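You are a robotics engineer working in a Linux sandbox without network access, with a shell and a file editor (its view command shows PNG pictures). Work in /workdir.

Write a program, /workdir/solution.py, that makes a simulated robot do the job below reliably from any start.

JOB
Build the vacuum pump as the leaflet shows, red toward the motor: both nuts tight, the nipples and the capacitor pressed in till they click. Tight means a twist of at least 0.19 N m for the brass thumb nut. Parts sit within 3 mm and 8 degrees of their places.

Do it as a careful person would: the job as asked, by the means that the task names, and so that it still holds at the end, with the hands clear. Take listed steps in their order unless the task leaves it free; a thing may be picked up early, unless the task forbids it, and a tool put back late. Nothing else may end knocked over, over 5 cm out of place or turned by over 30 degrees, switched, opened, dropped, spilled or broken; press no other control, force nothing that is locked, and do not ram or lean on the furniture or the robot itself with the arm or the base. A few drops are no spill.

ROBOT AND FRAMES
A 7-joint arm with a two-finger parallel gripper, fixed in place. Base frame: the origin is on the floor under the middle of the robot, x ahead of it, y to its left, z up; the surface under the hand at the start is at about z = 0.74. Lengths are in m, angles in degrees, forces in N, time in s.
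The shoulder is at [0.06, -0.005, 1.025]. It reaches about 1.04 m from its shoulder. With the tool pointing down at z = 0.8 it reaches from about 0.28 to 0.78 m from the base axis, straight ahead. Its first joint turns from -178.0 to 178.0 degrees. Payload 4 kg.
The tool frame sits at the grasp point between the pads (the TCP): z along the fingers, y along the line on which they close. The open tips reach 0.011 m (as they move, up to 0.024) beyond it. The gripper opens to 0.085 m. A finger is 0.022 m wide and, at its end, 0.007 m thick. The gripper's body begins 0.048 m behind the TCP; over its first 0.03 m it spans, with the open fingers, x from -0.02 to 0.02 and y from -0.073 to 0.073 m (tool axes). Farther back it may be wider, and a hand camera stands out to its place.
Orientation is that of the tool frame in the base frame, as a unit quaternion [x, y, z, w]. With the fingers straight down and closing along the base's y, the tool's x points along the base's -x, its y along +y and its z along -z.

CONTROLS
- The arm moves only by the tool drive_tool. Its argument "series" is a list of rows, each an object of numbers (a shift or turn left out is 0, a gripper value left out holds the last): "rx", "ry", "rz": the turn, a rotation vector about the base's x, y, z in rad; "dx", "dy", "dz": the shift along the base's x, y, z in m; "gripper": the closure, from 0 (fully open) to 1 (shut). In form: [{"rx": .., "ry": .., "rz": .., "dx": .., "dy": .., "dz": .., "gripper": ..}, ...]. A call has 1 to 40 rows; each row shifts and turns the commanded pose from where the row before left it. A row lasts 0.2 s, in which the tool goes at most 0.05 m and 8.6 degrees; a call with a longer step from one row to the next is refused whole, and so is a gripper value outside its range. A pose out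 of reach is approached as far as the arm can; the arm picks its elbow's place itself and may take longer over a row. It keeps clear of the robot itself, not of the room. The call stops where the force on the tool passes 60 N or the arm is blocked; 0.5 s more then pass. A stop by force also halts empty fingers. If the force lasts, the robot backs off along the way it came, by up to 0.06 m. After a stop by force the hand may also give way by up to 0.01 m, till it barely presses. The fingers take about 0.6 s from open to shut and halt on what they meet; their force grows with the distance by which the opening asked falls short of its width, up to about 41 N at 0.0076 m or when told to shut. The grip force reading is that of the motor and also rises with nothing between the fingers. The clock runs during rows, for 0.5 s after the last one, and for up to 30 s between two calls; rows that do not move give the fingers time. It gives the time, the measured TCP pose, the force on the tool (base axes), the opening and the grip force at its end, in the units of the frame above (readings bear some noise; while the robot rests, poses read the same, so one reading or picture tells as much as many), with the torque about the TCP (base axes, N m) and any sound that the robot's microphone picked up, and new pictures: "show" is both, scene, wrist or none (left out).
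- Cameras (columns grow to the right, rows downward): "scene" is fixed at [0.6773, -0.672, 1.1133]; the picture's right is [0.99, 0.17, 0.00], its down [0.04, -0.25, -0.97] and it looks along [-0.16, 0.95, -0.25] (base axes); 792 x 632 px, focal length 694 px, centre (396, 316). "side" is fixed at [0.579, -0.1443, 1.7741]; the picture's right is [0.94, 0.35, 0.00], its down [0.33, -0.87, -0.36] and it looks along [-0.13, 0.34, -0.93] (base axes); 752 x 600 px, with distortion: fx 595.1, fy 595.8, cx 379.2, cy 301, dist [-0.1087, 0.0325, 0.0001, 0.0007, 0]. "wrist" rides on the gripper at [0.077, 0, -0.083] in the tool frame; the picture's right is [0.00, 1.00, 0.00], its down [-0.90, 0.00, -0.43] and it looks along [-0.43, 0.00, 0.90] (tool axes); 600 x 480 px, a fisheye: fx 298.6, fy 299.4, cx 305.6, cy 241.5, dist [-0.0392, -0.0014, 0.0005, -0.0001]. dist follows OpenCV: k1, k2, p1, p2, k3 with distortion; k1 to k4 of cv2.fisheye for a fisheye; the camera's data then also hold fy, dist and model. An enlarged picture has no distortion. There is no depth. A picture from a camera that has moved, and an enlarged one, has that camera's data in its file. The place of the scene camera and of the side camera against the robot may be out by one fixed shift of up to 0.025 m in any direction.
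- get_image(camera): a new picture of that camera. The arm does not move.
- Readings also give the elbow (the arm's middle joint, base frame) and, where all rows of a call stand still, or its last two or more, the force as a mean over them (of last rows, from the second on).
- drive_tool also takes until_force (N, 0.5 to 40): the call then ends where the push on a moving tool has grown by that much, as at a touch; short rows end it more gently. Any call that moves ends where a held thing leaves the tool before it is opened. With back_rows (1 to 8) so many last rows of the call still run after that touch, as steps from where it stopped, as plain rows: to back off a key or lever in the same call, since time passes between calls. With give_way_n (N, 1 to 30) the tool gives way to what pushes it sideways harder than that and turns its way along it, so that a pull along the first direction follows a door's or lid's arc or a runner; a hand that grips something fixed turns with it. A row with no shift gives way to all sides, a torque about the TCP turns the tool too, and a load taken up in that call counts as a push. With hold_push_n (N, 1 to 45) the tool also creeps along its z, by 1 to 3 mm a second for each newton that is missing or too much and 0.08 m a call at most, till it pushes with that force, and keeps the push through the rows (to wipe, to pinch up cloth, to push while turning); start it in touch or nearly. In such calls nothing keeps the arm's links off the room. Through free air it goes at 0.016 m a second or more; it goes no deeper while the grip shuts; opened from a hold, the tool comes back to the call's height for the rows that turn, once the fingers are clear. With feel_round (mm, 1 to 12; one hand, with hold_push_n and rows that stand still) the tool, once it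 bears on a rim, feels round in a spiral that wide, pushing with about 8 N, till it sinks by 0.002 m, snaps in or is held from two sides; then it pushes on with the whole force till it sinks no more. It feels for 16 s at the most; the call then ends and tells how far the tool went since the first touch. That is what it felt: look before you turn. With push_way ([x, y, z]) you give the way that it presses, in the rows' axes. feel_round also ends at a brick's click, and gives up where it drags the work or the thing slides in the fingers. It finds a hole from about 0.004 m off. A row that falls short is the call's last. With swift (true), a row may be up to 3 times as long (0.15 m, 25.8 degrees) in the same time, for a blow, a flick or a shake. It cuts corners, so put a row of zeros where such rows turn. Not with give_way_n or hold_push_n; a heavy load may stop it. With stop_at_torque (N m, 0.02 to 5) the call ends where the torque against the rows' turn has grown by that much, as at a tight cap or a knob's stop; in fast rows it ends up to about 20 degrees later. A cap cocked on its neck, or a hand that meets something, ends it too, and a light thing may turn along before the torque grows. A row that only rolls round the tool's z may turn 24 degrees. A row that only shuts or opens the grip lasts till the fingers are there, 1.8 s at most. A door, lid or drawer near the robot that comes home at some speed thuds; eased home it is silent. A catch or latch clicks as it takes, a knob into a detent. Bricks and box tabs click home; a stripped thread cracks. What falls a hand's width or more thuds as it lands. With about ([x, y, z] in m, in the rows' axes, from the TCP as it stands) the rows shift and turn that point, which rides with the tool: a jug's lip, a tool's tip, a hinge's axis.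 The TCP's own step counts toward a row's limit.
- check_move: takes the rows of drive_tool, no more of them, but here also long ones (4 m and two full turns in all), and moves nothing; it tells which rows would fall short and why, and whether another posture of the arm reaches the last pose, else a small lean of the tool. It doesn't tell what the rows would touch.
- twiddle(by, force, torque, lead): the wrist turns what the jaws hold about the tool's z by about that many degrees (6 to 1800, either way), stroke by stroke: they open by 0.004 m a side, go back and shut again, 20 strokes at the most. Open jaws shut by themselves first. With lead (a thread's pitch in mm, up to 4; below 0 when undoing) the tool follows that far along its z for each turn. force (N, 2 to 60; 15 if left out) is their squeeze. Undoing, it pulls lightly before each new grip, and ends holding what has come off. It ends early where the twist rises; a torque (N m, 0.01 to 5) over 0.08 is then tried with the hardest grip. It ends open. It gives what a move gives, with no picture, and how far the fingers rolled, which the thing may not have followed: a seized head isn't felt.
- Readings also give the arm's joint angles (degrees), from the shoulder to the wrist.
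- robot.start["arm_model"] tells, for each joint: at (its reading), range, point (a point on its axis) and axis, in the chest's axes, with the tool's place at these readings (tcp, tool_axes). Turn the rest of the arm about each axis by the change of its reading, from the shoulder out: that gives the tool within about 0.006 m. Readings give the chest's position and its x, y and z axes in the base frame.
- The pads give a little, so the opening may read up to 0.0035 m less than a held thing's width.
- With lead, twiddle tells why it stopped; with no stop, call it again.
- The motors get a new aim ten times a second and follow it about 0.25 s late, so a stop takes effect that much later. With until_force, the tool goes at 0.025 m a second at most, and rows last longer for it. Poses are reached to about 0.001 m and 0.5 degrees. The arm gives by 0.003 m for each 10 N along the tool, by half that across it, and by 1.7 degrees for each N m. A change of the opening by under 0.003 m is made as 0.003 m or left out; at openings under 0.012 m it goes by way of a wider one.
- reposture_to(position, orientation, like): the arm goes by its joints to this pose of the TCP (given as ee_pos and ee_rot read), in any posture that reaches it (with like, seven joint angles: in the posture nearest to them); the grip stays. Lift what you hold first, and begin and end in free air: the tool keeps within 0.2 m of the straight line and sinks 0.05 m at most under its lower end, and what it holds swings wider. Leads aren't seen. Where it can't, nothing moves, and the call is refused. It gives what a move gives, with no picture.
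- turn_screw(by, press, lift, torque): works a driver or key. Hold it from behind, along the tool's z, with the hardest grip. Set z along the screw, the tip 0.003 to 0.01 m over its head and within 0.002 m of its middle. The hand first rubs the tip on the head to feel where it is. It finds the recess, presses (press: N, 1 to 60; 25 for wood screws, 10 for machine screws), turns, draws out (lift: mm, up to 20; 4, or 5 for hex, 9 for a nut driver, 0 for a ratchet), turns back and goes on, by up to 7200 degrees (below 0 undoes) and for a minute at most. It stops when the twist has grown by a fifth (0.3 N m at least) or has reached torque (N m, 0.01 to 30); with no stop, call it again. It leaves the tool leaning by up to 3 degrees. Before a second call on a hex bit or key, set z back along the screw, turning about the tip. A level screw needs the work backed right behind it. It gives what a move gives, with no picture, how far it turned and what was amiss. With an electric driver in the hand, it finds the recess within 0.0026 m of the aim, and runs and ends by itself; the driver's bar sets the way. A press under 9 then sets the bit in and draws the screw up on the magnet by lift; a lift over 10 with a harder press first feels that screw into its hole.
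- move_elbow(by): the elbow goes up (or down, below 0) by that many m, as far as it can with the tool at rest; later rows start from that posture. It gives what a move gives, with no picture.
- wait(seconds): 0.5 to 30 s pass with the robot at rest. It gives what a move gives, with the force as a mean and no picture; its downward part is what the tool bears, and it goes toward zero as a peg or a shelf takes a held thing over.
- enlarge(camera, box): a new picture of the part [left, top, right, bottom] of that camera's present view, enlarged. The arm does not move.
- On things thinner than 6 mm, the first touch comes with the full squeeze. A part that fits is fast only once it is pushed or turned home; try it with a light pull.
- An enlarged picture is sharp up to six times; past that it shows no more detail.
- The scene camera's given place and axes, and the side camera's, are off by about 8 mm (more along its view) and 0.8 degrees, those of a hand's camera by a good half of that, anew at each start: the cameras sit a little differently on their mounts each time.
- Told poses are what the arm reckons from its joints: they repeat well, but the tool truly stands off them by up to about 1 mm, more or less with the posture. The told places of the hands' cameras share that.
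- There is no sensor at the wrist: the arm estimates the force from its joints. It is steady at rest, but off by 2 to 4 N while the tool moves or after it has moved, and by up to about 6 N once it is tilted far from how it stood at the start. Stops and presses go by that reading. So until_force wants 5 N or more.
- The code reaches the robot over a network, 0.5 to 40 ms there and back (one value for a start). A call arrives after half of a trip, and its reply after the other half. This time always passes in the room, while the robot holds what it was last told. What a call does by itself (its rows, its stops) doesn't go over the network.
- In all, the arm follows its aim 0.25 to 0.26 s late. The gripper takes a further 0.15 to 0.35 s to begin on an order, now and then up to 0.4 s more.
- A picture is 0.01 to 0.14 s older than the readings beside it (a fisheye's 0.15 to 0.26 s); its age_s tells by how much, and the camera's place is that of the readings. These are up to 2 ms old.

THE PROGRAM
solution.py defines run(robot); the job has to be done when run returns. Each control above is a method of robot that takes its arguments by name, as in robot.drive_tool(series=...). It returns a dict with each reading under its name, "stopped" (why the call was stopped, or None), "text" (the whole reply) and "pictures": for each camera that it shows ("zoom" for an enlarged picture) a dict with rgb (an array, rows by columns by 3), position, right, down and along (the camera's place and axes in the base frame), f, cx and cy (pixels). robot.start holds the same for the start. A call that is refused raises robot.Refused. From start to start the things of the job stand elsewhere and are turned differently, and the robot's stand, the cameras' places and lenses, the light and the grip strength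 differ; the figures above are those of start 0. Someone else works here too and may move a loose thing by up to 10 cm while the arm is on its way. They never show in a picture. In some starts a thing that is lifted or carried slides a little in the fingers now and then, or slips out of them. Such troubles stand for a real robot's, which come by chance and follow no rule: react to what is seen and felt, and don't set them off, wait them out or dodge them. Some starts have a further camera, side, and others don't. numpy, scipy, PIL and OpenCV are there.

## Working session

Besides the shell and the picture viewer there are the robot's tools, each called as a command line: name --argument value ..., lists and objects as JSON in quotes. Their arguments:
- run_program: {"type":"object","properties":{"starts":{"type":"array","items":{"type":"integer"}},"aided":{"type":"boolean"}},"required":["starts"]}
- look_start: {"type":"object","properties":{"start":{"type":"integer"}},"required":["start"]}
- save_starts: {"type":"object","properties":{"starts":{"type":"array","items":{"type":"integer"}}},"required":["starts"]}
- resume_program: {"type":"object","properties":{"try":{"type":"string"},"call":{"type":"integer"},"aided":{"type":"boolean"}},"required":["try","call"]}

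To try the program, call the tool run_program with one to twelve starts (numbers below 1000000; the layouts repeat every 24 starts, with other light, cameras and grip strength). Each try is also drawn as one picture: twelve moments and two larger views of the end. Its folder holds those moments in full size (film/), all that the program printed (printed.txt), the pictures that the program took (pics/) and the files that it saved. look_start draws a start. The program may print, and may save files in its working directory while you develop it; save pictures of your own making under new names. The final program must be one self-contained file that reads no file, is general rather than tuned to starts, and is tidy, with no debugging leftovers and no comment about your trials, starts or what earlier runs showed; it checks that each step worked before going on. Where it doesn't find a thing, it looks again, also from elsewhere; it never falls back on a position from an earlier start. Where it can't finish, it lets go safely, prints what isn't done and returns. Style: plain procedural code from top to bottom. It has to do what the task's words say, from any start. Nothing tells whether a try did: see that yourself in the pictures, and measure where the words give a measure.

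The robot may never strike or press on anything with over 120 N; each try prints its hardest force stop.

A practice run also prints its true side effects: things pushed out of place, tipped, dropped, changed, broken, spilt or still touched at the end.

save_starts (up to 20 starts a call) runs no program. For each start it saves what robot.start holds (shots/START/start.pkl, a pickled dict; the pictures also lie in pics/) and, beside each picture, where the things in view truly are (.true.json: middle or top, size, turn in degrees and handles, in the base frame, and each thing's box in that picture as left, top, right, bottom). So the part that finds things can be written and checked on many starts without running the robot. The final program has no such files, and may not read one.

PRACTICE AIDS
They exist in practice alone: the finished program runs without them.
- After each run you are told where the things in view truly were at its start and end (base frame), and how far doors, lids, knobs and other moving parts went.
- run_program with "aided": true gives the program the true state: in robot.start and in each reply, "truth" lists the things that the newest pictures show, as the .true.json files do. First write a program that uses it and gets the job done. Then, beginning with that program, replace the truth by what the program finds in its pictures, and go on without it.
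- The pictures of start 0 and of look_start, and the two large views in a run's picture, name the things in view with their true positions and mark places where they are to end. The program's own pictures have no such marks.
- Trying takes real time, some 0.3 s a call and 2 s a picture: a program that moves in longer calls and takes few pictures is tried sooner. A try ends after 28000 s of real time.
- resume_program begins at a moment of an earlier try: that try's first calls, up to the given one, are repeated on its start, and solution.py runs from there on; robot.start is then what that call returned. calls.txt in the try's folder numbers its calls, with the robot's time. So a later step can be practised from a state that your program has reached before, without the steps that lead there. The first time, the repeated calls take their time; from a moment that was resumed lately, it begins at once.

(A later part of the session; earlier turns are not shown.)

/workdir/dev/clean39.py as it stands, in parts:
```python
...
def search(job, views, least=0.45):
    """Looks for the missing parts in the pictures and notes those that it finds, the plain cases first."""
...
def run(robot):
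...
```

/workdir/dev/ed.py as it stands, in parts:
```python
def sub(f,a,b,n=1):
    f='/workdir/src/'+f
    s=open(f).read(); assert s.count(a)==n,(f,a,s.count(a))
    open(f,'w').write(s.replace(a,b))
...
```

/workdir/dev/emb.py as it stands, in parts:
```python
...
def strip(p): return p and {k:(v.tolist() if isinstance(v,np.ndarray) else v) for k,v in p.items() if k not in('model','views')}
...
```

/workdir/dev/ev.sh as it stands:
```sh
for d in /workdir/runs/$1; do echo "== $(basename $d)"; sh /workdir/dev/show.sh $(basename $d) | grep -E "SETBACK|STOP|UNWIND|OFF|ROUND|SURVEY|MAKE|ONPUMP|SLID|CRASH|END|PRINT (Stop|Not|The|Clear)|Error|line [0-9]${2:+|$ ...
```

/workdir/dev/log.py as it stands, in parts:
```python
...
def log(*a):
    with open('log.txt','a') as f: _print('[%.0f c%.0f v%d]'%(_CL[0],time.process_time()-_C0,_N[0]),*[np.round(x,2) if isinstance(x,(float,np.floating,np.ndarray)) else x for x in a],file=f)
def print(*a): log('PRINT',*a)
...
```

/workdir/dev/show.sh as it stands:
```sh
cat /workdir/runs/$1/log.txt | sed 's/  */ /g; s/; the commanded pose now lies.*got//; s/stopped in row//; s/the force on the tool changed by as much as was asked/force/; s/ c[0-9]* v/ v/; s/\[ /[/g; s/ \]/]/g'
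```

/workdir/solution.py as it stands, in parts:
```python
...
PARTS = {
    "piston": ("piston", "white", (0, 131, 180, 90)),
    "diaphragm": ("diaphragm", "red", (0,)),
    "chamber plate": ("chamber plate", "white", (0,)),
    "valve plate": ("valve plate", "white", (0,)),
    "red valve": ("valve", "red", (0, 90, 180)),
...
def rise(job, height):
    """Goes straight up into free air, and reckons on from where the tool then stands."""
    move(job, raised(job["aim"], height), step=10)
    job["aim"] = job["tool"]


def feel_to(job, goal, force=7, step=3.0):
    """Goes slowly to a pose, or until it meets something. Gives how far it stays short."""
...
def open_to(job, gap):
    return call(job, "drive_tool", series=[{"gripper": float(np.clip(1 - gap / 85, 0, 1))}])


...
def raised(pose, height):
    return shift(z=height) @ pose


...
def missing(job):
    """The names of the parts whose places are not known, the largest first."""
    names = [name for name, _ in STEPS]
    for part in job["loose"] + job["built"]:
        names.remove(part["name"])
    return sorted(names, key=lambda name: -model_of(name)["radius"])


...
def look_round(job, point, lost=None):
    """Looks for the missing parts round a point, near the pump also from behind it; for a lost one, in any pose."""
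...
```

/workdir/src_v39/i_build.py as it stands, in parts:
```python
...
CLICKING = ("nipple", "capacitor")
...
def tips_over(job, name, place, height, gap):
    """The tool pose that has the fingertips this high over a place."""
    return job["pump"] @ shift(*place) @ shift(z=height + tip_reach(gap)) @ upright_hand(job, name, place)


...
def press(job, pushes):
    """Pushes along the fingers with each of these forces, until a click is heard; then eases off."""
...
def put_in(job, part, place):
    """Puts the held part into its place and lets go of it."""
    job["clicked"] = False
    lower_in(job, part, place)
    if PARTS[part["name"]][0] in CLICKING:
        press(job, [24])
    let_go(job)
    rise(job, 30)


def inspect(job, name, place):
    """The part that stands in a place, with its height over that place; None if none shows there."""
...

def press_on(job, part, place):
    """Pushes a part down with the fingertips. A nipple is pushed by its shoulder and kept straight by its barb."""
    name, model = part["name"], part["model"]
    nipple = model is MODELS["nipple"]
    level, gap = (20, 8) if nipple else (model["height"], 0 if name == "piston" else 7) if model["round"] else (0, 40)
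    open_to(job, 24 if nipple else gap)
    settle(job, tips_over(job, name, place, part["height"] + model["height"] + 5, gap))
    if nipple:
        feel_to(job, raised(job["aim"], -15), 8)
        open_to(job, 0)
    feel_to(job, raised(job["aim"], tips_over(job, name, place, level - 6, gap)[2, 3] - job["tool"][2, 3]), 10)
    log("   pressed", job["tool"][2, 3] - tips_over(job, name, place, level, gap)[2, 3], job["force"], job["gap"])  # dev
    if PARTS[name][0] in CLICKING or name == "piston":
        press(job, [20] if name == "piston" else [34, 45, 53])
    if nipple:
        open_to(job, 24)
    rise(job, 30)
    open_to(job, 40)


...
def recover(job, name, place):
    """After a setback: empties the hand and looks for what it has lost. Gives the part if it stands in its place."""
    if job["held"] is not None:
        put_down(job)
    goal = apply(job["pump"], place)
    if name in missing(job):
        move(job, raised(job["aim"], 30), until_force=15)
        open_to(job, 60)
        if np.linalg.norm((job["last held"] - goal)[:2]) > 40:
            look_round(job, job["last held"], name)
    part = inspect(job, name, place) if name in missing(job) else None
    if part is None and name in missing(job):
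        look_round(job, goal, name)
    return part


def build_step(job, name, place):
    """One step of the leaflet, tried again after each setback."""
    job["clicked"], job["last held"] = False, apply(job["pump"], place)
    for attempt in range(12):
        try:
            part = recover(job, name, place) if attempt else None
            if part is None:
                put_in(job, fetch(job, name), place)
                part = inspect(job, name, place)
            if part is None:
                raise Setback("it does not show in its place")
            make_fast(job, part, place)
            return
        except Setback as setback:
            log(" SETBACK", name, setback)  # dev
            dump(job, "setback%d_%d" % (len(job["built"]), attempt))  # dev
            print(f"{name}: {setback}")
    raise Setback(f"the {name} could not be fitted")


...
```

View /tmp/w/a.png

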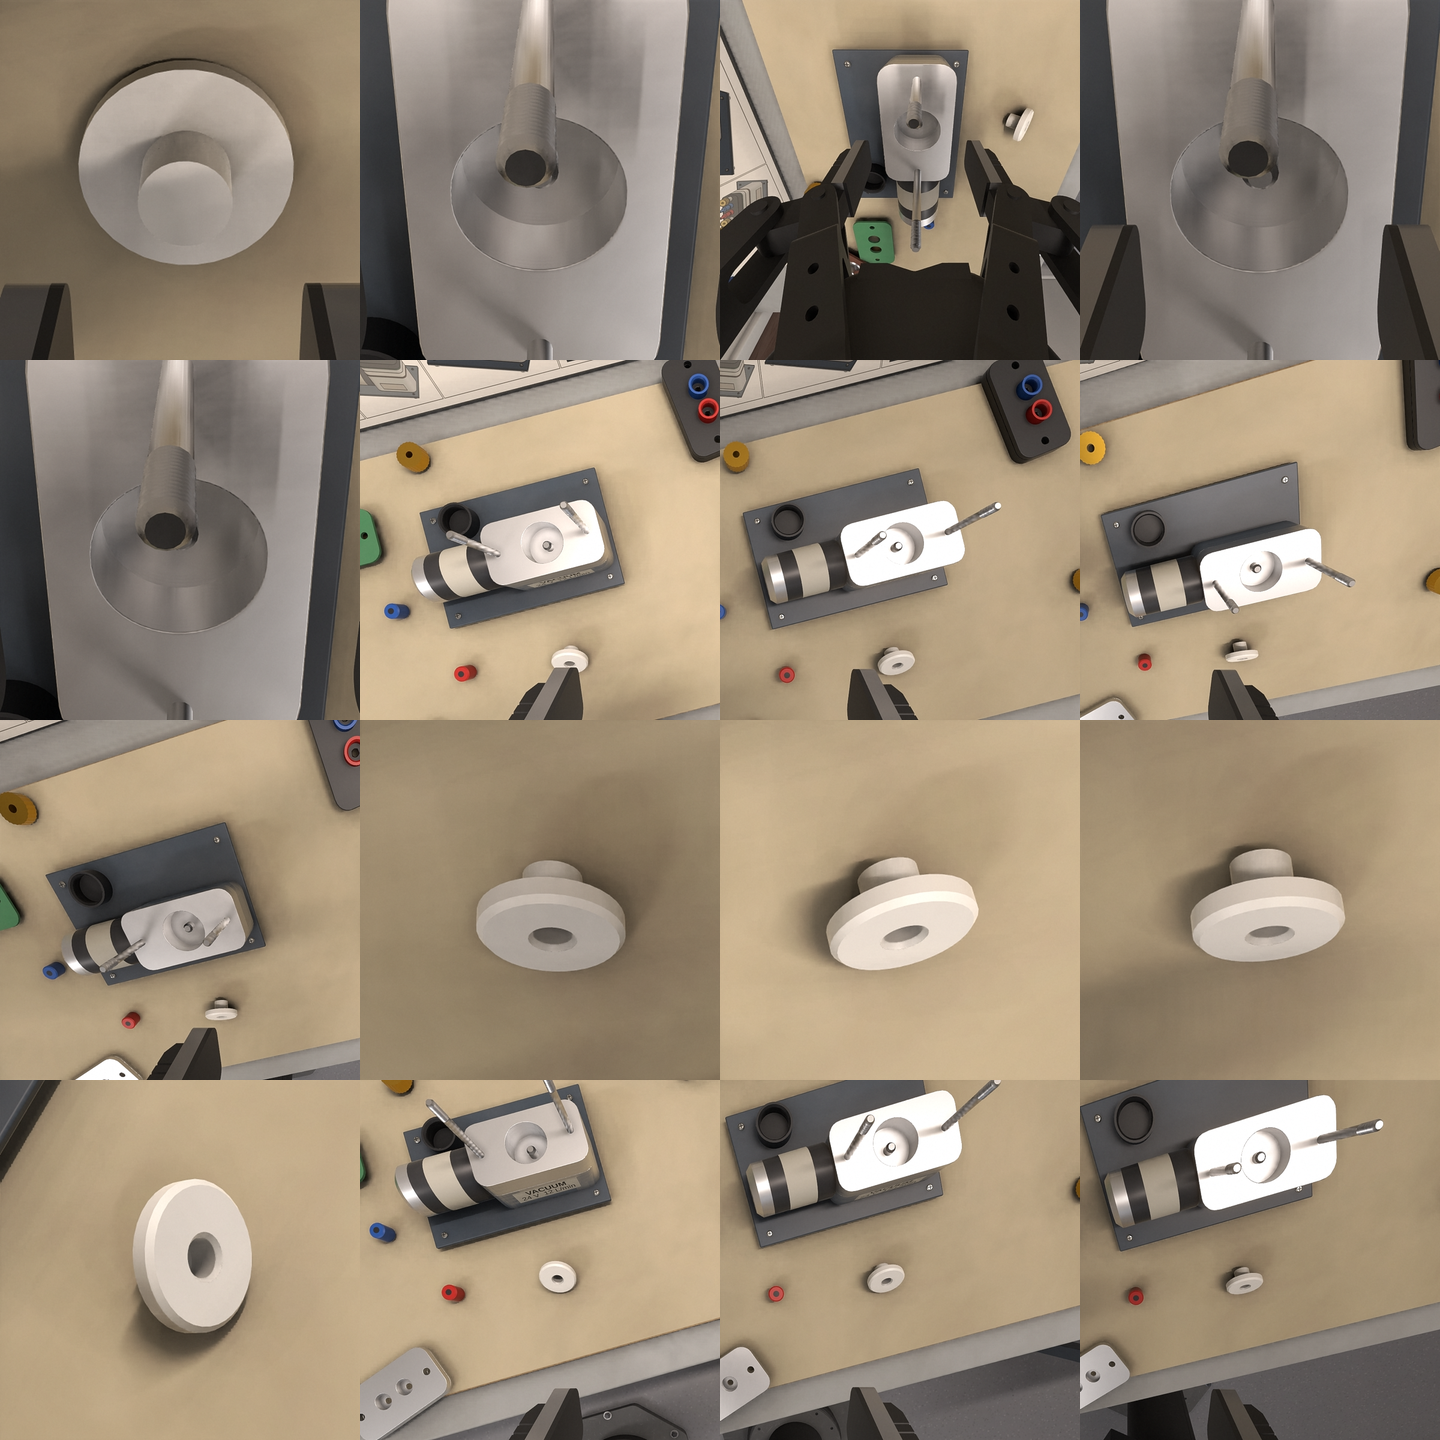

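```bash
cd /workdir && for f in $(ls -d runs/0[12][0-9]_*/log.txt runs/03*/log.txt 2>/dev/null | tail -42); do echo "$(echo $f | cut -d/ -f2) $(awk '/STEP 0/{p=1} /STEP 1/{p=0} p&&/inspect|pressed/' $f | sed -E 's/^[0-9.]+ +//; s/ +/ /g' | awk '{ if ($0 ~ /inspect/) {gsub(/\[/,"[ "); n=split($0,a," "); for(i=1;i<=n;i++) if(a[i]=="inspect") printf "I %s %s z%s | ", a[i+1],a[i+2],a[i+6]} else {n=split($0,a," "); for(i=1;i<=n;i++) if(a[i]=="pressed") printf "P %s | ", a[i+1]} }')"; done | grep I; cat src/c_fit.py | sed -n '/^def edge_support/,/^def /p;/^def colour_map/,/^def colour_share/p;/^def colour_share/,/^def /p'
```

```text
020_start3 I 0.93 0.93 z5.24 | P -0.13 | I 0.91 0.91 z-0.13 | 
020_start6 I 0.85 0.85 z5.21 | P -0.22 | I 0.82 0.71 z-0.07 | 
020_start8 I 0.67 0.67 z9.61 | P -0.56 | I 0.84 0.72 z0.5 | 
021_start10 I 0.87 0.87 z7.38 | P 0.03 | I 0.91 0.91 z-0.01 | 
021_start11 I 0.92 0.92 z7.41 | P -0.59 | I 0.89 0.89 z-0.17 | 
021_start3 I 0.89 0.89 z6.35 | P -0.22 | I 0.89 0.89 z-0.34 | 
021_start5 I 0.93 0.93 z0.45 | P -0.19 | I 0.94 0.94 z0.09 | 
021_start7 I 0.87 0.87 z7.5 | P -0.76 | I 0.91 0.91 z-0.16 | 
021_start8 I 0.66 0.66 z9.28 | P -0.33 | I 0.86 0.75 z0.18 | 
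021_start9 I 0.82 0.82 z11.29 | P -0.24 | I 0.9 0.9 z-0.03 | 
022_start0 I 0.88 0.88 z12.07 | P 0.53 | I 0.94 0.94 z-0.78 | 
022_start25 I 0.45 0.45 z13.37 | 
022_start26 I 0.63 0.63 z5.49 | P -0.28 | I 0.86 0.86 z0.56 | 
022_start30 I 0.85 0.85 z11.37 | P 0.13 | I 0.87 0.87 z0.33 | 
022_start4 I 0.46 0.46 z12.27 | 
022_start7 I 0.9 0.9 z7.32 | P -0.32 | I 0.93 0.93 z0.22 | 
023_start48 I 0.89 0.89 z7.83 | P -0.1 | I 0.9 0.9 z-0.29 | 
023_start49 I 0.75 0.75 z9.98 | P 0.37 | I 0.87 0.87 z0.18 | 
023_start50 I 0.79 0.79 z8.08 | P -0.53 | I 0.88 0.88 z-0.22 | 
023_start51 I 0.86 0.86 z6.19 | P -0.6 | I 0.91 0.91 z0.4 | 
023_start52 I 0.81 0.81 z7.04 | P -0.46 | I 0.88 0.88 z-0.21 | 
023_start53 I 0.91 0.91 z-0.23 | P -0.35 | I 0.85 0.85 z-0.21 | 
024_start0 I 0.55 0.55 z3.03 | P 1.44 | I 0.94 0.94 z-0.18 | 
024_start25 I 0.77 0.77 z10.12 | P -1.39 | I 0.89 0.89 z-0.08 | 
024_start30 I 0.81 0.81 z0.4 | P -0.08 | I 0.86 0.66 z0.38 | 
024_start4 I 0.9 0.9 z-0.32 | P -0.7 | I 0.85 0.85 z-0.23 | 
024_start57 I 0.91 0.91 z7.81 | P -0.95 | I 0.91 0.91 z-0.17 | 
024_start58 I 0.92 0.92 z0.28 | P -0.74 | I 0.89 0.89 z0.29 | 
025_start0 I 0.86 0.86 z13.45 | P 0.84 | I 0.9 0.9 z-0.25 | 
025_start30 I 0.86 0.86 z-0.16 | P -0.04 | I 0.86 0.7 z-0.16 | 
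025_start4 I 0.65 0.65 z2.77 | P -0.56 | I 0.89 0.89 z-0.03 | 
025_start57 I 0.83 0.83 z8.56 | P -0.77 | I 0.89 0.89 z-0.16 | 
025_start58 I 0.8 0.8 z6.78 | P -0.04 | I 0.92 0.92 z-0.06 | 
025_start59 I 0.58 0.58 z2.44 | P -0.53 | I 0.92 0.92 z-0.14 | 
034_start109 I 0.88 0.88 z5.17 | P -0.66 | I 0.87 0.87 z-0.04 | 
def edge_support(views, model, pose, others=(), first_shape=0):
    """The share of the model's visible edges, from one of its shapes on, that the pictures show.

    Edges that fall on one another count once.
    """
    hits = [np.zeros(5)]
    for view in views:
        points, tangents, numbers = edges_in_view(view, model, pose, others)
        if len(points) > 5:
            pixels, normals = edge_pixels(view, pose, points, tangents)
            scale = max(mm_per_pixel(view, pose[:3, 3]), 0.01)
            apart = np.unique(np.round(pixels * scale / (0.7 * model["step"])) @ (1, 1e5), return_index=True)[1]
            near = max(1.3, model["play"] / scale)
            places, worth = find_steps(view, pixels[apart], normals[apart], min(near, 20) + 3)
            hits.append((worth * (np.abs(places) < near)).max(axis=1)[numbers[apart] >= first_shape])
    return np.concatenate(hits).mean()


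def make_view(picture, tool, gap, mount):
def colour_map(view, colour):
    """Where the picture has the named colour."""
    if "colours" not in view:
        red, green, blue = np.log(cv2.GaussianBlur(np.float32(view["rgb"]), (0, 0), 1.2) + 5).transpose(2, 0, 1)
        maps = {"red": (red - green > 0.25) & (green - blue < 0.75 * (red - green)),
                "green": (green - red > 0.17) & (green - blue > 0.15),
                "yellow": (green - blue > 0.45) & (red > green - 0.1),
                "blue": blue - red > 0.22}
        maps["grey"] = ~np.any(list(maps.values()), axis=0)
        dark = green < np.percentile(green[::8, ::8], 70) - 0.4
        glaring = green > np.log(220)
        maps["brass"] = maps["yellow"] | glaring
        view["colours"] = dict(maps, black=maps["grey"] & dark, white=maps["grey"] & ~dark)
    return view["colours"][colour]


def colour_share(view, points, colour):
def colour_share(view, points, colour):
    """The share of the patch spanned by the points that has the named colour."""
    patch = np.zeros(view["rgb"].shape[:2], np.uint8)
    points = points[in_sight(view, points)]
    if len(points) < 6:
        return 0.0
    cv2.fillConvexPoly(patch, cv2.convexHull(np.round(project(view, points)).astype(np.int32)), 1)
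    return colour_map(view, colour)[patch > 0].mean()
```

```bash
cd /workdir && cat runs/0[23]*/log.txt | awk '/STEP/{s=$0; sub(/.*STEP [0-9]+ /,"",s)} /pressed/{for(i=1;i<=NF;i++) if($i=="pressed") v=$(i+1); if(!(s in lo)||v<lo[s]) lo[s]=v; if(!(s in hi)||v>hi[s]) hi[s]=v; n[s]++} END{for(s in n) print s, n[s], lo[s], hi[s]}'
cat > /tmp/w/e2.py <<'EOF'
exec(open('/workdir/dev/ed.py').read())
sub('i_build.py','''    """Pushes a part down with the fingertips. A nipple is pushed by its shoulder and kept straight by its barb."""
''','''    """Pushes a part down with the fingertips, and tells if they felt it there.

    A nipple is pushed by its shoulder and kept straight by its barb.
    """
''')
sub('i_build.py','''    feel_to(job, raised(job["aim"], tips_over(job, name, place, level - 6, gap)[2, 3] - job["tool"][2, 3]), 10)
''','''    lowest = tips_over(job, name, place, level - 6, gap)[2, 3]
    feel_to(job, raised(job["aim"], lowest - job["tool"][2, 3]), 10)
    felt = job["tool"][2, 3] > lowest + 2
''')
sub('i_build.py','''    if PARTS[name][0] in CLICKING or name == "piston":
        press(''','''    if felt and (PARTS[name][0] in CLICKING or name == "piston"):
        press(''')
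sub('i_build.py','''    rise(job, 30)
    open_to(job, 40)
''','''    rise(job, 30)
    open_to(job, 40)
    return felt
''')
sub('i_build.py','''        press_on(job, part, place)
        part = inspect(job, name, place)
''','''        part = inspect(job, name, place) if press_on(job, part, place) else None
''')
sub('i_build.py','''    if part is None and name in missing(job):
        look_round(job, goal, name)
''','''    # The empty bore looks much like the piston, so the piston has to be felt as well.
    if part is not None and name == "piston" and not press_on(job, part, place):
        part = None
    if part is None and name in missing(job):
        look_round(job, goal, name)
''')
sub('i_build.py','''    for attempt in range(12):
''','''    open_to(job, 60); log(" EMPTY", name); inspect(job, name, place)  # dev
    for attempt in range(12):
''')
EOF
python3 /tmp/w/e2.py; cat dev/mk.sh; sh dev/mk.sh; python3 -m py_compile solution.py && echo ok
```

```text
capacitor 3 5.18 5.68
blue nipple 15 2.3 4.96
piston 35 -1.39 1.44
red nipple 11 2.97 5.14
cd /workdir; cat src/*.py dev/log.py > solution.py; [ "$1" = skip ] && echo 'SKIP_NUTS=True' >> solution.py; python3 -c "import solution"; python3 -m pyflakes solution.py 2>/dev/null | head
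ok
```

run_program --starts '[308,296,303,25,4,59]' --aided true

```text
start 308: the program ran to its end; ended at 2939 s after 1552 calls; force stops 0; side effects: none; picture: runs/041_start308/film.png
truly, at the start (base frame, m): piston middle [0.455, 0.238, 0.759], turned 26.0 degrees; diaphragm middle [0.409, 0.551, 0.764], turned 7.0 degrees; chamber plate middle [0.255, 0.592, 0.756], turned 39.0 degrees; valve plate middle [0.266, 0.301, 0.755], turned -26.0 degrees; red valve middle [0.38, 0.3, 0.757], turned 62.0 degrees; blue valve middle [0.399, 0.389, 0.757], turned -168.0 degrees; pump gasket middle [0.42, 0.479, 0.759], turned -45.0 degrees; pump head middle [0.727, 0.232, 0.76], turned 53.0 degrees; steel collar middle [0.807, 0.04, 0.754], turned 45.0 degrees; steel collar middle [0.656, -0.042, 0.754], turned -7.0 degrees; brass thumb nut middle [0.538, 0.45, 0.757], turned 35.0 degrees; brass thumb nut middle [0.613, 0.091, 0.757], turned 69.0 degrees; red hose nipple middle [0.796, 0.123, 0.758], turned 54.0 degrees; blue hose nipple middle [0.668, 0.083, 0.758], turned -64.0 degrees; motor capacitor middle [0.595, -0.001, 0.762], turned 149.0 degrees
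truly, at the end (base frame, m): piston middle [0.53, 0.278, 0.797], turned -32.0 degrees; diaphragm middle [0.529, 0.278, 0.813], turned -45.0 degrees; chamber plate middle [0.53, 0.278, 0.815], turned -45.0 degrees; valve plate middle [0.49, 0.166, 0.755], turned -34.0 degrees; red valve middle [0.525, 0.287, 0.826], turned -57.0 degrees; blue valve middle [0.399, 0.389, 0.757], turned -168.0 degrees; pump gasket middle [0.42, 0.479, 0.759], turned -45.0 degrees; pump head middle [0.727, 0.232, 0.76], turned 53.0 degrees; steel collar middle [0.807, 0.04, 0.754], turned 45.0 degrees; steel collar middle [0.656, -0.042, 0.754], turned -7.0 degrees; brass thumb nut middle [0.538, 0.45, 0.757], turned 35.0 degrees; brass thumb nut middle [0.613, 0.091, 0.757], turned 69.0 degrees; red hose nipple middle [0.797, 0.123, 0.758], turned -7.0 degrees; blue hose nipple middle [0.67, 0.083, 0.758], turned -6.0 degrees; motor capacitor middle [0.594, 0.0, 0.763], turned 147.0 degrees

start 296: the program ran to its end; ended at 1362 s after 749 calls; force stops 0; side effects: none; picture: runs/041_start296/film.png
truly, at the start (base frame, m): piston middle [0.557, 0.321, 0.759], turned 115.0 degrees; diaphragm middle [0.724, 0.438, 0.756], turned -12.0 degrees; chamber plate middle [0.47, 0.545, 0.756], turned -19.0 degrees; valve plate middle [0.395, 0.417, 0.755], turned 87.0 degrees; red valve middle [0.455, 0.3, 0.757], turned 138.0 degrees; blue valve middle [0.462, 0.126, 0.757], turned -75.0 degrees; pump gasket middle [0.636, 0.342, 0.759], turned -90.0 degrees; pump head middle [0.653, -0.057, 0.76], turned 88.0 degrees; steel collar middle [0.726, 0.155, 0.748], turned -89.0 degrees; steel collar middle [0.483, -0.111, 0.754], turned 14.0 degrees; brass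 thumb nut middle [0.424, -0.029, 0.757], turned 85.0 degrees; brass thumb nut middle [0.538, -0.154, 0.757], turned 5.0 degrees; red hose nipple middle [0.683, -0.155, 0.758], turned -164.0 degrees; blue hose nipple middle [0.416, -0.148, 0.758], turned 45.0 degrees; motor capacitor middle [0.476, -0.18, 0.762], turned 18.0 degrees; blue plug middle [0.48, -0.439, 0.746], turned 90.0 degrees
truly, at the end (base frame, m): piston middle [0.571, 0.122, 0.797], turned 172.0 degrees; diaphragm middle [0.571, 0.123, 0.813], turned 90.0 degrees; chamber plate middle [0.571, 0.123, 0.815], turned 90.0 degrees; valve plate middle [0.572, 0.122, 0.826], turned 90.0 degrees; red valve middle [0.572, 0.134, 0.832], turned -177.0 degrees; blue valve middle [0.572, 0.11, 0.832], turned 0.0 degrees; pump gasket middle [0.571, 0.122, 0.832], turned -89.0 degrees; pump head middle [0.571, 0.122, 0.844], turned -90.0 degrees; steel collar middle [0.571, 0.161, 0.851], turned -112.0 degrees; steel collar middle [0.571, 0.082, 0.851], turned 112.0 degrees; brass thumb nut middle [0.571, 0.161, 0.862], turned 125.0 degrees; brass thumb nut middle [0.571, 0.083, 0.862], turned 52.0 degrees; red hose nipple middle [0.571, 0.135, 0.863], turned -15.0 degrees; blue hose nipple middle [0.572, 0.11, 0.863], turned -164.0 degrees; motor capacitor middle [0.623, 0.206, 0.784], turned -127.0 degrees; pump body middle [0.586, 0.157, 0.809], turned -90.0 degrees

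start 303: the program ran to its end; ended at 1337 s after 721 calls; force stops 0; side effects: none; picture: runs/041_start303/film.png
truly, at the start (base frame, m): piston middle [0.526, 0.307, 0.759], turned -90.0 degrees; diaphragm middle [0.681, 0.391, 0.763], turned -64.0 degrees; chamber plate middle [0.531, 0.472, 0.756], turned -90.0 degrees; valve plate middle [0.412, 0.49, 0.755], turned -126.0 degrees; red valve middle [0.451, 0.277, 0.757], turned -90.0 degrees; blue valve middle [0.503, 0.224, 0.757], turned -143.0 degrees; pump gasket middle [0.636, 0.342, 0.759], turned -90.0 degrees; pump head middle [0.677, -0.057, 0.76], turned -35.0 degrees; steel collar middle [0.426, 0.231, 0.754], turned -173.0 degrees; steel collar middle [0.696, -0.134, 0.754], turned -81.0 degrees; brass thumb nut middle [0.476, 0.058, 0.757], turned -74.0 degrees; brass thumb nut middle [0.518, -0.195, 0.757], turned -14.0 degrees; red hose nipple middle [0.542, -0.072, 0.758], turned 105.0 degrees; blue hose nipple middle [0.396, -0.176, 0.758], turned -154.0 degrees; motor capacitor middle [0.592, -0.096, 0.762], turned 10.0 degrees; pump body middle [0.586, 0.157, 0.809], turned -90.0 degrees
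truly, at the end (base frame, m): piston middle [0.571, 0.122, 0.797], turned -30.0 degrees; diaphragm middle [0.571, 0.122, 0.813], turned -90.0 degrees; chamber plate middle [0.571, 0.122, 0.815], turned -90.0 degrees; valve plate middle [0.571, 0.122, 0.826], turned -90.0 degrees; red valve middle [0.571, 0.134, 0.832], turned -31.0 degrees; blue valve middle [0.571, 0.11, 0.832], turned -86.0 degrees; pump gasket middle [0.571, 0.122, 0.832], turned -90.0 degrees; pump head middle [0.571, 0.122, 0.844], turned -90.0 degrees; steel collar middle [0.57, 0.161, 0.851], turned -114.0 degrees; steel collar middle [0.571, 0.082, 0.851], turned 19.0 degrees; brass thumb nut middle [0.571, 0.161, 0.862], turned -18.0 degrees; brass thumb nut middle [0.571, 0.083, 0.862], turned 37.0 degrees; red hose nipple middle [0.571, 0.135, 0.863], turned -54.0 degrees; blue hose nipple middle [0.571, 0.11, 0.863], turned -16.0 degrees; motor capacitor middle [0.623, 0.206, 0.784], turned -110.0 degrees; pump body middle [0.586, 0.157, 0.809], turned -90.0 degrees

start 25: the program ran to its end; ended at 1472 s after 784 calls; force stops 0; side effects: none; picture: runs/041_start25/film.png
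truly, at the start (base frame, m): piston middle [0.331, 0.208, 0.759], turned 121.0 degrees; diaphragm middle [0.324, 0.434, 0.763], turned 139.0 degrees; chamber plate middle [0.095, 0.516, 0.756], turned -82.0 degrees; valve plate middle [0.421, 0.153, 0.755], turned 41.0 degrees; red valve middle [0.404, 0.235, 0.757], turned -122.0 degrees; blue valve middle [0.314, 0.324, 0.757], turned -88.0 degrees; pump gasket middle [0.349, 0.48, 0.759], turned -45.0 degrees; pump head middle [0.629, 0.207, 0.76], turned -45.0 degrees; steel collar middle [0.641, -0.08, 0.744], turned -82.0 degrees; steel collar middle [0.61, 0.144, 0.754], turned 0.0 degrees; brass thumb nut middle [0.437, 0.074, 0.757], turned 71.0 degrees; brass thumb nut middle [0.545, 0.104, 0.757], turned 75.0 degrees; red hose nipple middle [0.716, 0.101, 0.758], turned -123.0 degrees; blue hose nipple middle [0.487, -0.002, 0.758], turned -50.0 degrees; motor capacitor middle [0.763, 0.131, 0.763], turned -160.0 degrees; pump body middle [0.445, 0.313, 0.809], turned -45.0 degrees
truly, at the end (base frame, m): piston middle [0.459, 0.278, 0.797], turned 33.0 degrees; diaphragm middle [0.459, 0.277, 0.813], turned -45.0 degrees; chamber plate middle [0.459, 0.277, 0.815], turned 135.0 degrees; valve plate middle [0.459, 0.277, 0.826], turned -46.0 degrees; red valve middle [0.451, 0.286, 0.832], turned 163.0 degrees; blue valve middle [0.468, 0.268, 0.832], turned -178.0 degrees; pump gasket middle [0.459, 0.277, 0.832], turned 135.0 degrees; pump head middle [0.459, 0.277, 0.844], turned -45.0 degrees; steel collar middle [0.486, 0.25, 0.851], turned -82.0 degrees; steel collar middle [0.431, 0.305, 0.851], turned -70.0 degrees; brass thumb nut middle [0.486, 0.25, 0.862], turned -62.0 degrees; brass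 thumb nut middle [0.431, 0.305, 0.862], turned -40.0 degrees; red hose nipple middle [0.45, 0.286, 0.863], turned -149.0 degrees; blue hose nipple middle [0.468, 0.268, 0.863], turned -141.0 degrees; motor capacitor middle [0.437, 0.374, 0.785], turned -15.0 degrees; pump body middle [0.445, 0.313, 0.809], turned -45.0 degrees

start 4: the program ran to its end; ended at 1337 s after 731 calls; force stops 0; side effects: none; picture: runs/041_start4/film.png
truly, at the start (base frame, m): piston middle [0.467, 0.23, 0.759], turned 139.0 degrees; diaphragm middle [0.221, 0.546, 0.757], turned 132.0 degrees; chamber plate middle [0.296, 0.395, 0.756], turned -41.0 degrees; valve plate middle [0.167, 0.461, 0.755], turned 140.0 degrees; red valve middle [0.359, 0.252, 0.757], turned 123.0 degrees; blue valve middle [0.395, 0.353, 0.757], turned 20.0 degrees; pump gasket middle [0.42, 0.479, 0.759], turned -45.0 degrees; pump head middle [0.715, 0.183, 0.76], turned 138.0 degrees; steel collar middle [0.484, 0.102, 0.754], turned -3.0 degrees; steel collar middle [0.668, -0.008, 0.754], turned 140.0 degrees; brass thumb nut middle [0.641, 0.362, 0.757], turned -178.0 degrees; brass thumb nut middle [0.6, 0.023, 0.757], turned -175.0 degrees; red hose nipple middle [0.752, 0.081, 0.758], turned -40.0 degrees; blue hose nipple middle [0.636, -0.041, 0.758], turned 121.0 degrees; motor capacitor middle [0.627, 0.077, 0.762], turned 62.0 degrees; pump body middle [0.515, 0.313, 0.809], turned -45.0 degrees
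truly, at the end (base frame, m): piston middle [0.53, 0.278, 0.797], turned 63.0 degrees; diaphragm middle [0.53, 0.278, 0.813], turned -45.0 degrees; chamber plate middle [0.53, 0.277, 0.815], turned 135.0 degrees; valve plate middle [0.53, 0.278, 0.826], turned -45.0 degrees; red valve middle [0.521, 0.286, 0.832], turned 33.0 degrees; blue valve middle [0.539, 0.269, 0.832], turned -26.0 degrees; pump gasket middle [0.529, 0.277, 0.832], turned 135.0 degrees; pump head middle [0.529, 0.278, 0.844], turned -45.0 degrees; steel collar middle [0.503, 0.305, 0.851], turned -69.0 degrees; steel collar middle [0.557, 0.25, 0.851], turned 93.0 degrees; brass thumb nut middle [0.502, 0.306, 0.862], turned 83.0 degrees; brass thumb nut middle [0.557, 0.25, 0.862], turned 81.0 degrees; red hose nipple middle [0.521, 0.287, 0.863], turned 17.0 degrees; blue hose nipple middle [0.538, 0.269, 0.863], turned -164.0 degrees; motor capacitor middle [0.508, 0.374, 0.784], turned -23.0 degrees; pump body middle [0.516, 0.313, 0.809], turned -45.0 degrees

start 59: the program ran to its end; ended at 1393 s after 755 calls; force stops 0; side effects: none; picture: runs/041_start59/film.png
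truly, at the start (base frame, m): piston middle [0.327, 0.38, 0.759], turned 36.0 degrees; diaphragm middle [0.172, 0.305, 0.757], turned -53.0 degrees; chamber plate middle [0.088, 0.457, 0.756], turned -164.0 degrees; valve plate middle [0.324, 0.612, 0.755], turned 35.0 degrees; red valve middle [0.371, 0.241, 0.757], turned -127.0 degrees; blue valve middle [0.264, 0.307, 0.757], turned 52.0 degrees; pump gasket middle [0.349, 0.479, 0.759], turned -45.0 degrees; pump head middle [0.746, 0.1, 0.76], turned 29.0 degrees; steel collar middle [0.385, 0.131, 0.754], turned 95.0 degrees; steel collar middle [0.673, 0.025, 0.754], turned 126.0 degrees; brass thumb nut middle [0.337, 0.198, 0.757], turned 162.0 degrees; brass thumb nut middle [0.596, 0.146, 0.757], turned 44.0 degrees; red hose nipple middle [0.523, 0.013, 0.758], turned 132.0 degrees; blue hose nipple middle [0.494, 0.031, 0.758], turned 19.0 degrees; motor capacitor middle [0.568, 0.004, 0.762], turned 31.0 degrees; pump body middle [0.445, 0.313, 0.809], turned -45.0 degrees
truly, at the end (base frame, m): piston middle [0.459, 0.278, 0.797], turned -69.0 degrees; diaphragm middle [0.459, 0.277, 0.813], turned 135.0 degrees; chamber plate middle [0.46, 0.278, 0.815], turned 135.0 degrees; valve plate middle [0.46, 0.279, 0.826], turned -45.0 degrees; red valve middle [0.451, 0.287, 0.832], turned 157.0 degrees; blue valve middle [0.469, 0.27, 0.832], turned -52.0 degrees; pump gasket middle [0.46, 0.278, 0.832], turned 135.0 degrees; pump head middle [0.46, 0.278, 0.844], turned -45.0 degrees; steel collar middle [0.432, 0.305, 0.851], turned 34.0 degrees; steel collar middle [0.487, 0.25, 0.851], turned 81.0 degrees; brass thumb nut middle [0.432, 0.306, 0.862], turned 32.0 degrees; brass thumb nut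 middle [0.487, 0.25, 0.862], turned -61.0 degrees; red hose nipple middle [0.451, 0.287, 0.863], turned -133.0 degrees; blue hose nipple middle [0.468, 0.269, 0.863], turned -89.0 degrees; motor capacitor middle [0.437, 0.374, 0.784], turned 11.0 degrees; pump body middle [0.445, 0.313, 0.809], turned -45.0 degrees
```

```bash
cd /workdir && cp dev/clean39.py solution.py && sh dev/ev.sh '041*' | head -90
```

```text
== 041_start25
[89 v26] SURVEY ['red nipple']
[779 v125] STOP the twist at the wrist rose to the torque asked for | None [-0.7 -1. -0.2]
[1023 v136] STOP the twist at the wrist rose to the torque asked for | None [-1.3 0. -0.4]
[1061 v152] SURVEY []
[1196 v168] ROUND []
[1472 v207] PRINT The pump is built.
[1472 v207] END real 3708
== 041_start296
[97 v26] SURVEY []
[826 v133] STOP the twist at the wrist rose to the torque asked for | None [-0.6 -0.4 -2.8]
[1058 v144] STOP the twist at the wrist rose to the torque asked for | None [-0.5 0.8 -0.3]
[1362 v191] PRINT The pump is built.
[1362 v191] END real 3673
== 041_start303
[96 v26] SURVEY []
[577 v119] ROUND []
[831 v135] STOP the twist at the wrist rose to the torque asked for | None [-0.8 1.2 -1.8]
[1071 v146] STOP the twist at the wrist rose to the torque asked for | None [-1.5 0.7 -2.2]
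[1337 v189] PRINT The pump is built.
[1337 v189] END real 3318
== 041_start308
[90 v26] SURVEY []
[150 v31] STOP  1: the held thing left the tool; the commanded pose is now the measured one | None [-0.6 -1.8 0.3]
[150 v31] SETBACK piston it slipped out of the fingers
[171 v37] ONPUMP 0.88 [-0.27 0.23 43.85 15.87 -7.71 45.21]
[171 v37] ROUND []
[235 v42] SETBACK piston the fingers did not get round it
[273 v47] SETBACK piston the fingers did not get round it
[311 v52] SETBACK piston the fingers did not get round it
[333 v56] MAKE DRAG piston [24.78 -24.72 0.]
[397 v64] ROUND ['piston']
[453 v76] SURVEY []
[514 v80] ROUND ['piston']
[551 v92] SURVEY []
[639 v106] ONPUMP 0.58 [-206.43 193.67 6.91 117.28 81.67 -53.45]
[639 v106] SURVEY []
[706 v112] ROUND []
[706 v112] SETBACK piston it is nowhere to be seen
[786 v128] SURVEY []
[864 v142] SURVEY []
[942 v156] ONPUMP 0.58 [149.23 178.12 6.91 99.5 97.21 -45.35]
[942 v156] SURVEY []
[1006 v160] ROUND ['piston']
[1006 v160] SETBACK piston it is nowhere to be seen
[1124 v178] STOP  4: the held thing left the tool; the commanded pose is now the measured one | None [-0.7 -1.6 -3.3]
[1124 v178] SETBACK chamber plate it slipped out of the fingers
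[1134 v180] ROUND []
[1200 v192] STOP  20: the held thing left the tool; the commanded pose is now the measured one | None [-1. -4.2 -1.6]
[1200 v192] SETBACK valve plate it slipped out of the fingers
[1244 v203] SETBACK red valve it does not show in its place
[1265 v209] ONPUMP 0.31 [-8.54 2.71 68.45 -8.04 16.28 -47.78]
[1265 v209] ROUND ['red valve']
[1315 v221] ONPUMP 0.48 [-202.32 203.93 32.34 -22.53 112.74 -12.21]
[1315 v221] SURVEY []
[1379 v235] SURVEY []
[1442 v249] ONPUMP 0.38 [117.88 201.64 22.42 72.36 -164.62 2.15]
[1442 v249] SURVEY ['red valve']
[1442 v249] SETBACK red valve it is nowhere to be seen
[1497 v255] ONPUMP 0.38 [-10.1 3.13 68.53 -0.78 23.44 -14.42]
[1497 v255] ROUND ['red valve']
[1549 v267] ONPUMP 0.44 [-17.58 256.15 30.37 55.83 81.26 -73.1]
[1549 v267] SURVEY ['red valve']
[1549 v267] SETBACK red valve it is nowhere to be seen
[1607 v273] ONPUMP 0.47 [171.58 91.29 17.6 62.71 3.38 -144.04]
[1607 v273] ROUND []
[1672 v289] SURVEY []
[1737 v303] SURVEY []
[1794 v317] ONPUMP 0.44 [-15.8 246.33 32.19 -100.28 76.28 49.01]
[1794 v317] SURVEY ['red valve']
[1794 v317] SETBACK red valve it is nowhere to be seen
[1853 v323] ONPUMP 0.38 [-6.09 5.51 67.96 -4.2 15.94 -134.48]
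[1853 v323] ROUND ['red valve']
[1903 v335] SURVEY []
[1958 v349] ONPUMP 0.4 [117.71 202.62 21.4 -176.29 18. 0.7]
[1958 v349] SURVEY ['red valve']
[1958 v349] SETBACK red valve it is nowhere to be seen
[2013 v355] ONPUMP 0.29 [-8.61 2.14 68.02 -10.09 14.87 -48.08]
[2013 v355] ROUND ['red valve']
[2062 v367] ONPUMP 0.42 [-16.07 246.95 31.22 -101.39 72.08 46.19]
[2062 v367] SURVEY ['red valve']
[2062 v367] SETBACK red valve it is nowhere to be seen
[2120 v373] ONPUMP 0.25 [-17.9 8.49 87.89 13.69 89.24 -13.69]
[2120 v373] ROUND ['red valve']
[2171 v385] SURVEY []
[2229 v399] ONPUMP 0.38 [117.85 199.98 21.39 -69.48 85.47 72.2]
[2229 v399] SURVEY ['red valve']
[2229 v399] SETBACK red valve it is nowhere to be seen
[2284 v405] ONPUMP 0.39 [-5.16 2.62 65.46 -1.15 -0.38 -48.29]
[2284 v405] ROUND ['red valve']
```

```bash
cd /workdir && cat > dev/empt.py <<'EOF'
import sys,glob,re,subprocess,os
T={}
for d in sorted(glob.glob('/workdir/runs/'+sys.argv[1])):
    L=subprocess.run(['sh','/workdir/dev/show.sh',os.path.basename(d)],capture_output=True,text=True).stdout.splitlines()
    st=None
    for l in L:
        m=re.search(r'STEP (\d+) (.*)',l)
        if m: st=(int(m[1]),m[2].strip()); T.setdefault(st,{}).setdefault(d,[])
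        m=re.search(r'inspect (\S+) (\S+) \[\s*(\S+)\s+(\S+)\s+(\S+)',l)
        if m and st: T[st][d].append('%.2f@%d'%(float(m[2]),round(float(m[5]))))
for st in sorted(T): print('%-14s'%st[1],' | '.join('%-24s'%(v[0]+' > '+' '.join(v[1:4])) for v in T[st].values() if v))
EOF
python3 dev/empt.py '041*'; sh dev/show.sh 041_start308 | awk '/STEP 3/{p=1} p{print; n++} n>45{exit}' | cut -c1-170
```

```text
piston         0.48@-4 > 0.75@4 0.82@0  | 0.26@13 > 0.80@9 0.69@0  | 0.28@13 > 0.78@13 0.80@0 | 0.45@-4 > 0.40@12 0.59@1 0.89@0 | 0.43@14 > 0.87@5 0.91@0  | 0.39@-5 > 0.87@8 0.90@0 
diaphragm      0.00@-3 > 0.90@1         | 0.00@-3 > 0.90@0         | 0.00@-3 > 0.83@0         | 0.00@-3 > 0.86@1         | 0.00@-3 > 0.93@0         | 0.00@-3 > 0.88@0        
chamber plate  0.05@-7 > 0.96@0         | 0.08@-2 > 0.94@0         | 0.11@-7 > 0.91@0         | 0.08@-7 > 0.96@0         | 0.03@-5 > 0.94@0         | 0.05@-4 > 0.94@0        
valve plate    0.66@-9 > 0.92@0         | 0.23@-1 > 0.95@0         | 0.68@-9 > 0.95@0         | 0.71@-10 > 0.72@-10      | 0.46@-9 > 0.91@0         | 0.66@-9 > 0.92@0        
red valve      0.00@-1 > 0.95@0         | 0.00@0 > 0.92@1          | 0.00@-6 > 0.90@1         | 0.01@6 > 0.12@7 0.15@-2 0.12@4 | 0.00@4 > 0.94@0          | 0.00@-5 > 0.94@1        
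blue valve     0.00@-1 > 0.86@-1        | 0.00@0 > 0.93@1          | 0.00@5 > 0.89@0          | 0.00@-2 > 0.93@-1        | 0.00@-5 > 0.92@1        
gasket         0.00@-2 > 0.94@0         | 0.00@-3 > 0.87@0         | 0.00@-2 > 0.90@1         | 0.00@-2 > 0.89@1         | 0.00@-2 > 0.92@0        
head           0.05@-4 > 0.83@0         | 0.03@-2 > 0.87@0         | 0.04@-3 > 0.86@0         | 0.07@-3 > 0.82@1         | 0.07@-5 > 0.82@1        
collar         0.15@12 > 0.84@1         | 0.15@21 > 0.90@0         | 0.14@22 > 0.82@1         | 0.13@12 > 0.87@0         | 0.16@-1 > 0.85@1        
collar         0.19@-1 > 0.83@1         | 0.13@0 > 0.88@1          | 0.15@-2 > 0.83@1         | 0.15@13 > 0.87@0         | 0.17@12 > 0.82@0        
nut            0.00@5 > 0.91@6 0.91@0   | 0.10@2 > 0.85@6 0.86@0   | 0.09@4 > 0.91@6 0.93@0   | 0.00@13 > 0.87@6 0.88@0  | 0.00@-4 > 0.88@6 0.90@0 
nut            0.00@4 > 0.90@6 0.88@0   | 0.08@-4 > 0.90@6 0.87@0  | 0.11@-4 > 0.92@6 0.88@0  | 0.00@-5 > 0.89@6 0.88@0  | 0.00@-4 > 0.88@6 0.86@0 
red nipple     0.26@0 > 0.82@1 0.78@0   | 0.23@0 > 0.77@0          | 0.23@0 > 0.79@0          | 0.26@2 > 0.79@1          | 0.25@1 > 0.80@0         
blue nipple    0.27@-3 > 0.76@0         | 0.35@-1 > 0.83@1 0.84@0  | 0.30@-1 > 0.82@2 0.80@0  | 0.25@-1 > 0.83@1         | 0.28@-1 > 0.79@2 0.75@0 
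capacitor      0.00@-2 > 0.84@0         | 0.00@5 > 0.87@0          | 0.00@10 > 0.80@0         | 0.00@7 > 0.89@5 0.82@0   | 0.00@12 > 0.82@1        
[1170 v187] STEP 3 valve plate
[1172 v187] EMPTY valve plate
[1174 v189] pump [0.92, 0.82, 0.41] [0.25 0.2 0.44 -0.12 -0.09 0.01]
[1174 v189] inspect 0.71 0.71 [0.23 0.26 -9.6 -0.1 -0.45 -0.3]
[1183 v191] close valve plate 0.94 0
[1183 v191] take valve plate [-203. -170. 5.] tilt 0 slant 0 (54, 66)
[1190 v192] hover 0.97 [-0.29 0.24 0.02]
[1192 v192] at grip [-0.27 -0.16 0.29 0. 0.06 0.1] [-0.5 -1.9 0.6]
[1194 v192] gap 54.0 54
[1200 v192] STOP  20: the held thing left the tool; the commanded pose is now the measured one | None [-1. -4.2 -1.6]
[1200 v192] SETBACK valve plate it slipped out of the fingers
[1200 v192] PRINT valve plate: it slipped out of the fingers
[1205 v194] pump [0.92, 0.82, 0.42] [0.27 0.19 0.69 -0.11 -0.09 0.02]
[1205 v194] inspect 0.72 0.72 [0.24 0.26 -9.58 -0.1 -0.42 -0.29]
[1205 v194] STEP 4 red valve
[1207 v194] EMPTY red valve
[1209 v196] pump [0.91, 0.81, 0.43] [0.2 0.22 0.35 -0.1 -0.04 0.07]
[1209 v196] inspect 0.13 0.01 [-0.02 1.21 6.2 -0.07 0.12 -0.]
[1217 v198] close red valve 0.78 0
[1217 v198] take red valve [-121. -90. 8.] tilt 0 slant 0 (15, 27)
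[1226 v199] hover 0.94 [0.1 -0.2 0.02]
[1228 v199] at grip [0.38 0.24 -0.66 -0.01 0.01 -0.08] [-2.1 -2.7 0.1]
[1229 v199] gap 14.8 15
[1236 v200] held 0.92 [-0.78 -0.18 0. -0. 0.01 -0.01]
[1236 v200] held 0.78 [0.01 -0.17 -1.39 0.02 -0.4 -0.]
[1236 v201] pump [0.9, 0.8, 0.44] [0.19 0.32 0.38 -0.08 -0.05 0.04]
[1236 v201] host 0.2 [0.5 0.76 71. -0. 0. -1.15]
[1237 v201] settle [0.54 -0.04 0.05 -0.02 -0.01 -0.17]
[1238 v201] settle [0.05 -0.1 -0.35 -0.02 -0.01 -0.17]
[1240 v201] down [-0.32 0.15 -0.45] [-0.7 -1. 1.]
[1244 v203] pump [0.91, 0.81, 0.52] [0.1 0.32 0.49 -0.06 -0.04 0.01]
[1244 v203] inspect 0.13 0.12 [-0.01 0.55 7.4 0.52 0.03 0.]
[1244 v203] SETBACK red valve it does not show in its place
[1244 v203] PRINT red valve: it does not show in its place
[1250 v205] pump [0.92, 0.82, 0.41] [0.09 0.19 0.52 -0.1 -0.03 0.07]
[1250 v205] inspect 0.15 0.15 [0.01 0.8 -2.15 0.12 -0.03 -0.]
[1265 v209] ONPUMP 0.31 [-8.54 2.71 68.45 -8.04 16.28 -47.78]
[1265 v209] ROUND ['red valve']
[1315 v221] ONPUMP 0.48 [-202.32 203.93 32.34 -22.53 112.74 -12.21]
[1315 v221] SURVEY [] [0.96, 0.96, 0.81, 0.64, 0.63, 0.86, 0.95, 1.0, 0.96, 0.9, 0.48]
[1352 v223] close red valve 0.28 90
[1379 v235] SURVEY [] [0.95, 0.92, 0.83, 0.61, 0.65, 0.92, 0.94, 0.96, 0.99, 0.98, 0.36]
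[1414 v237] close red valve 0.0 24
[1442 v249] ONPUMP 0.38 [117.88 201.64 22.42 72.36 -164.62 2.15]
[1442 v249] SURVEY ['red valve'] [0.97, 0.95, 0.86, 0.64, 0.63, 0.88, 0.94, 0.97, 0.99, 0.9]
[1442 v249] SETBACK red valve it is nowhere to be seen
```

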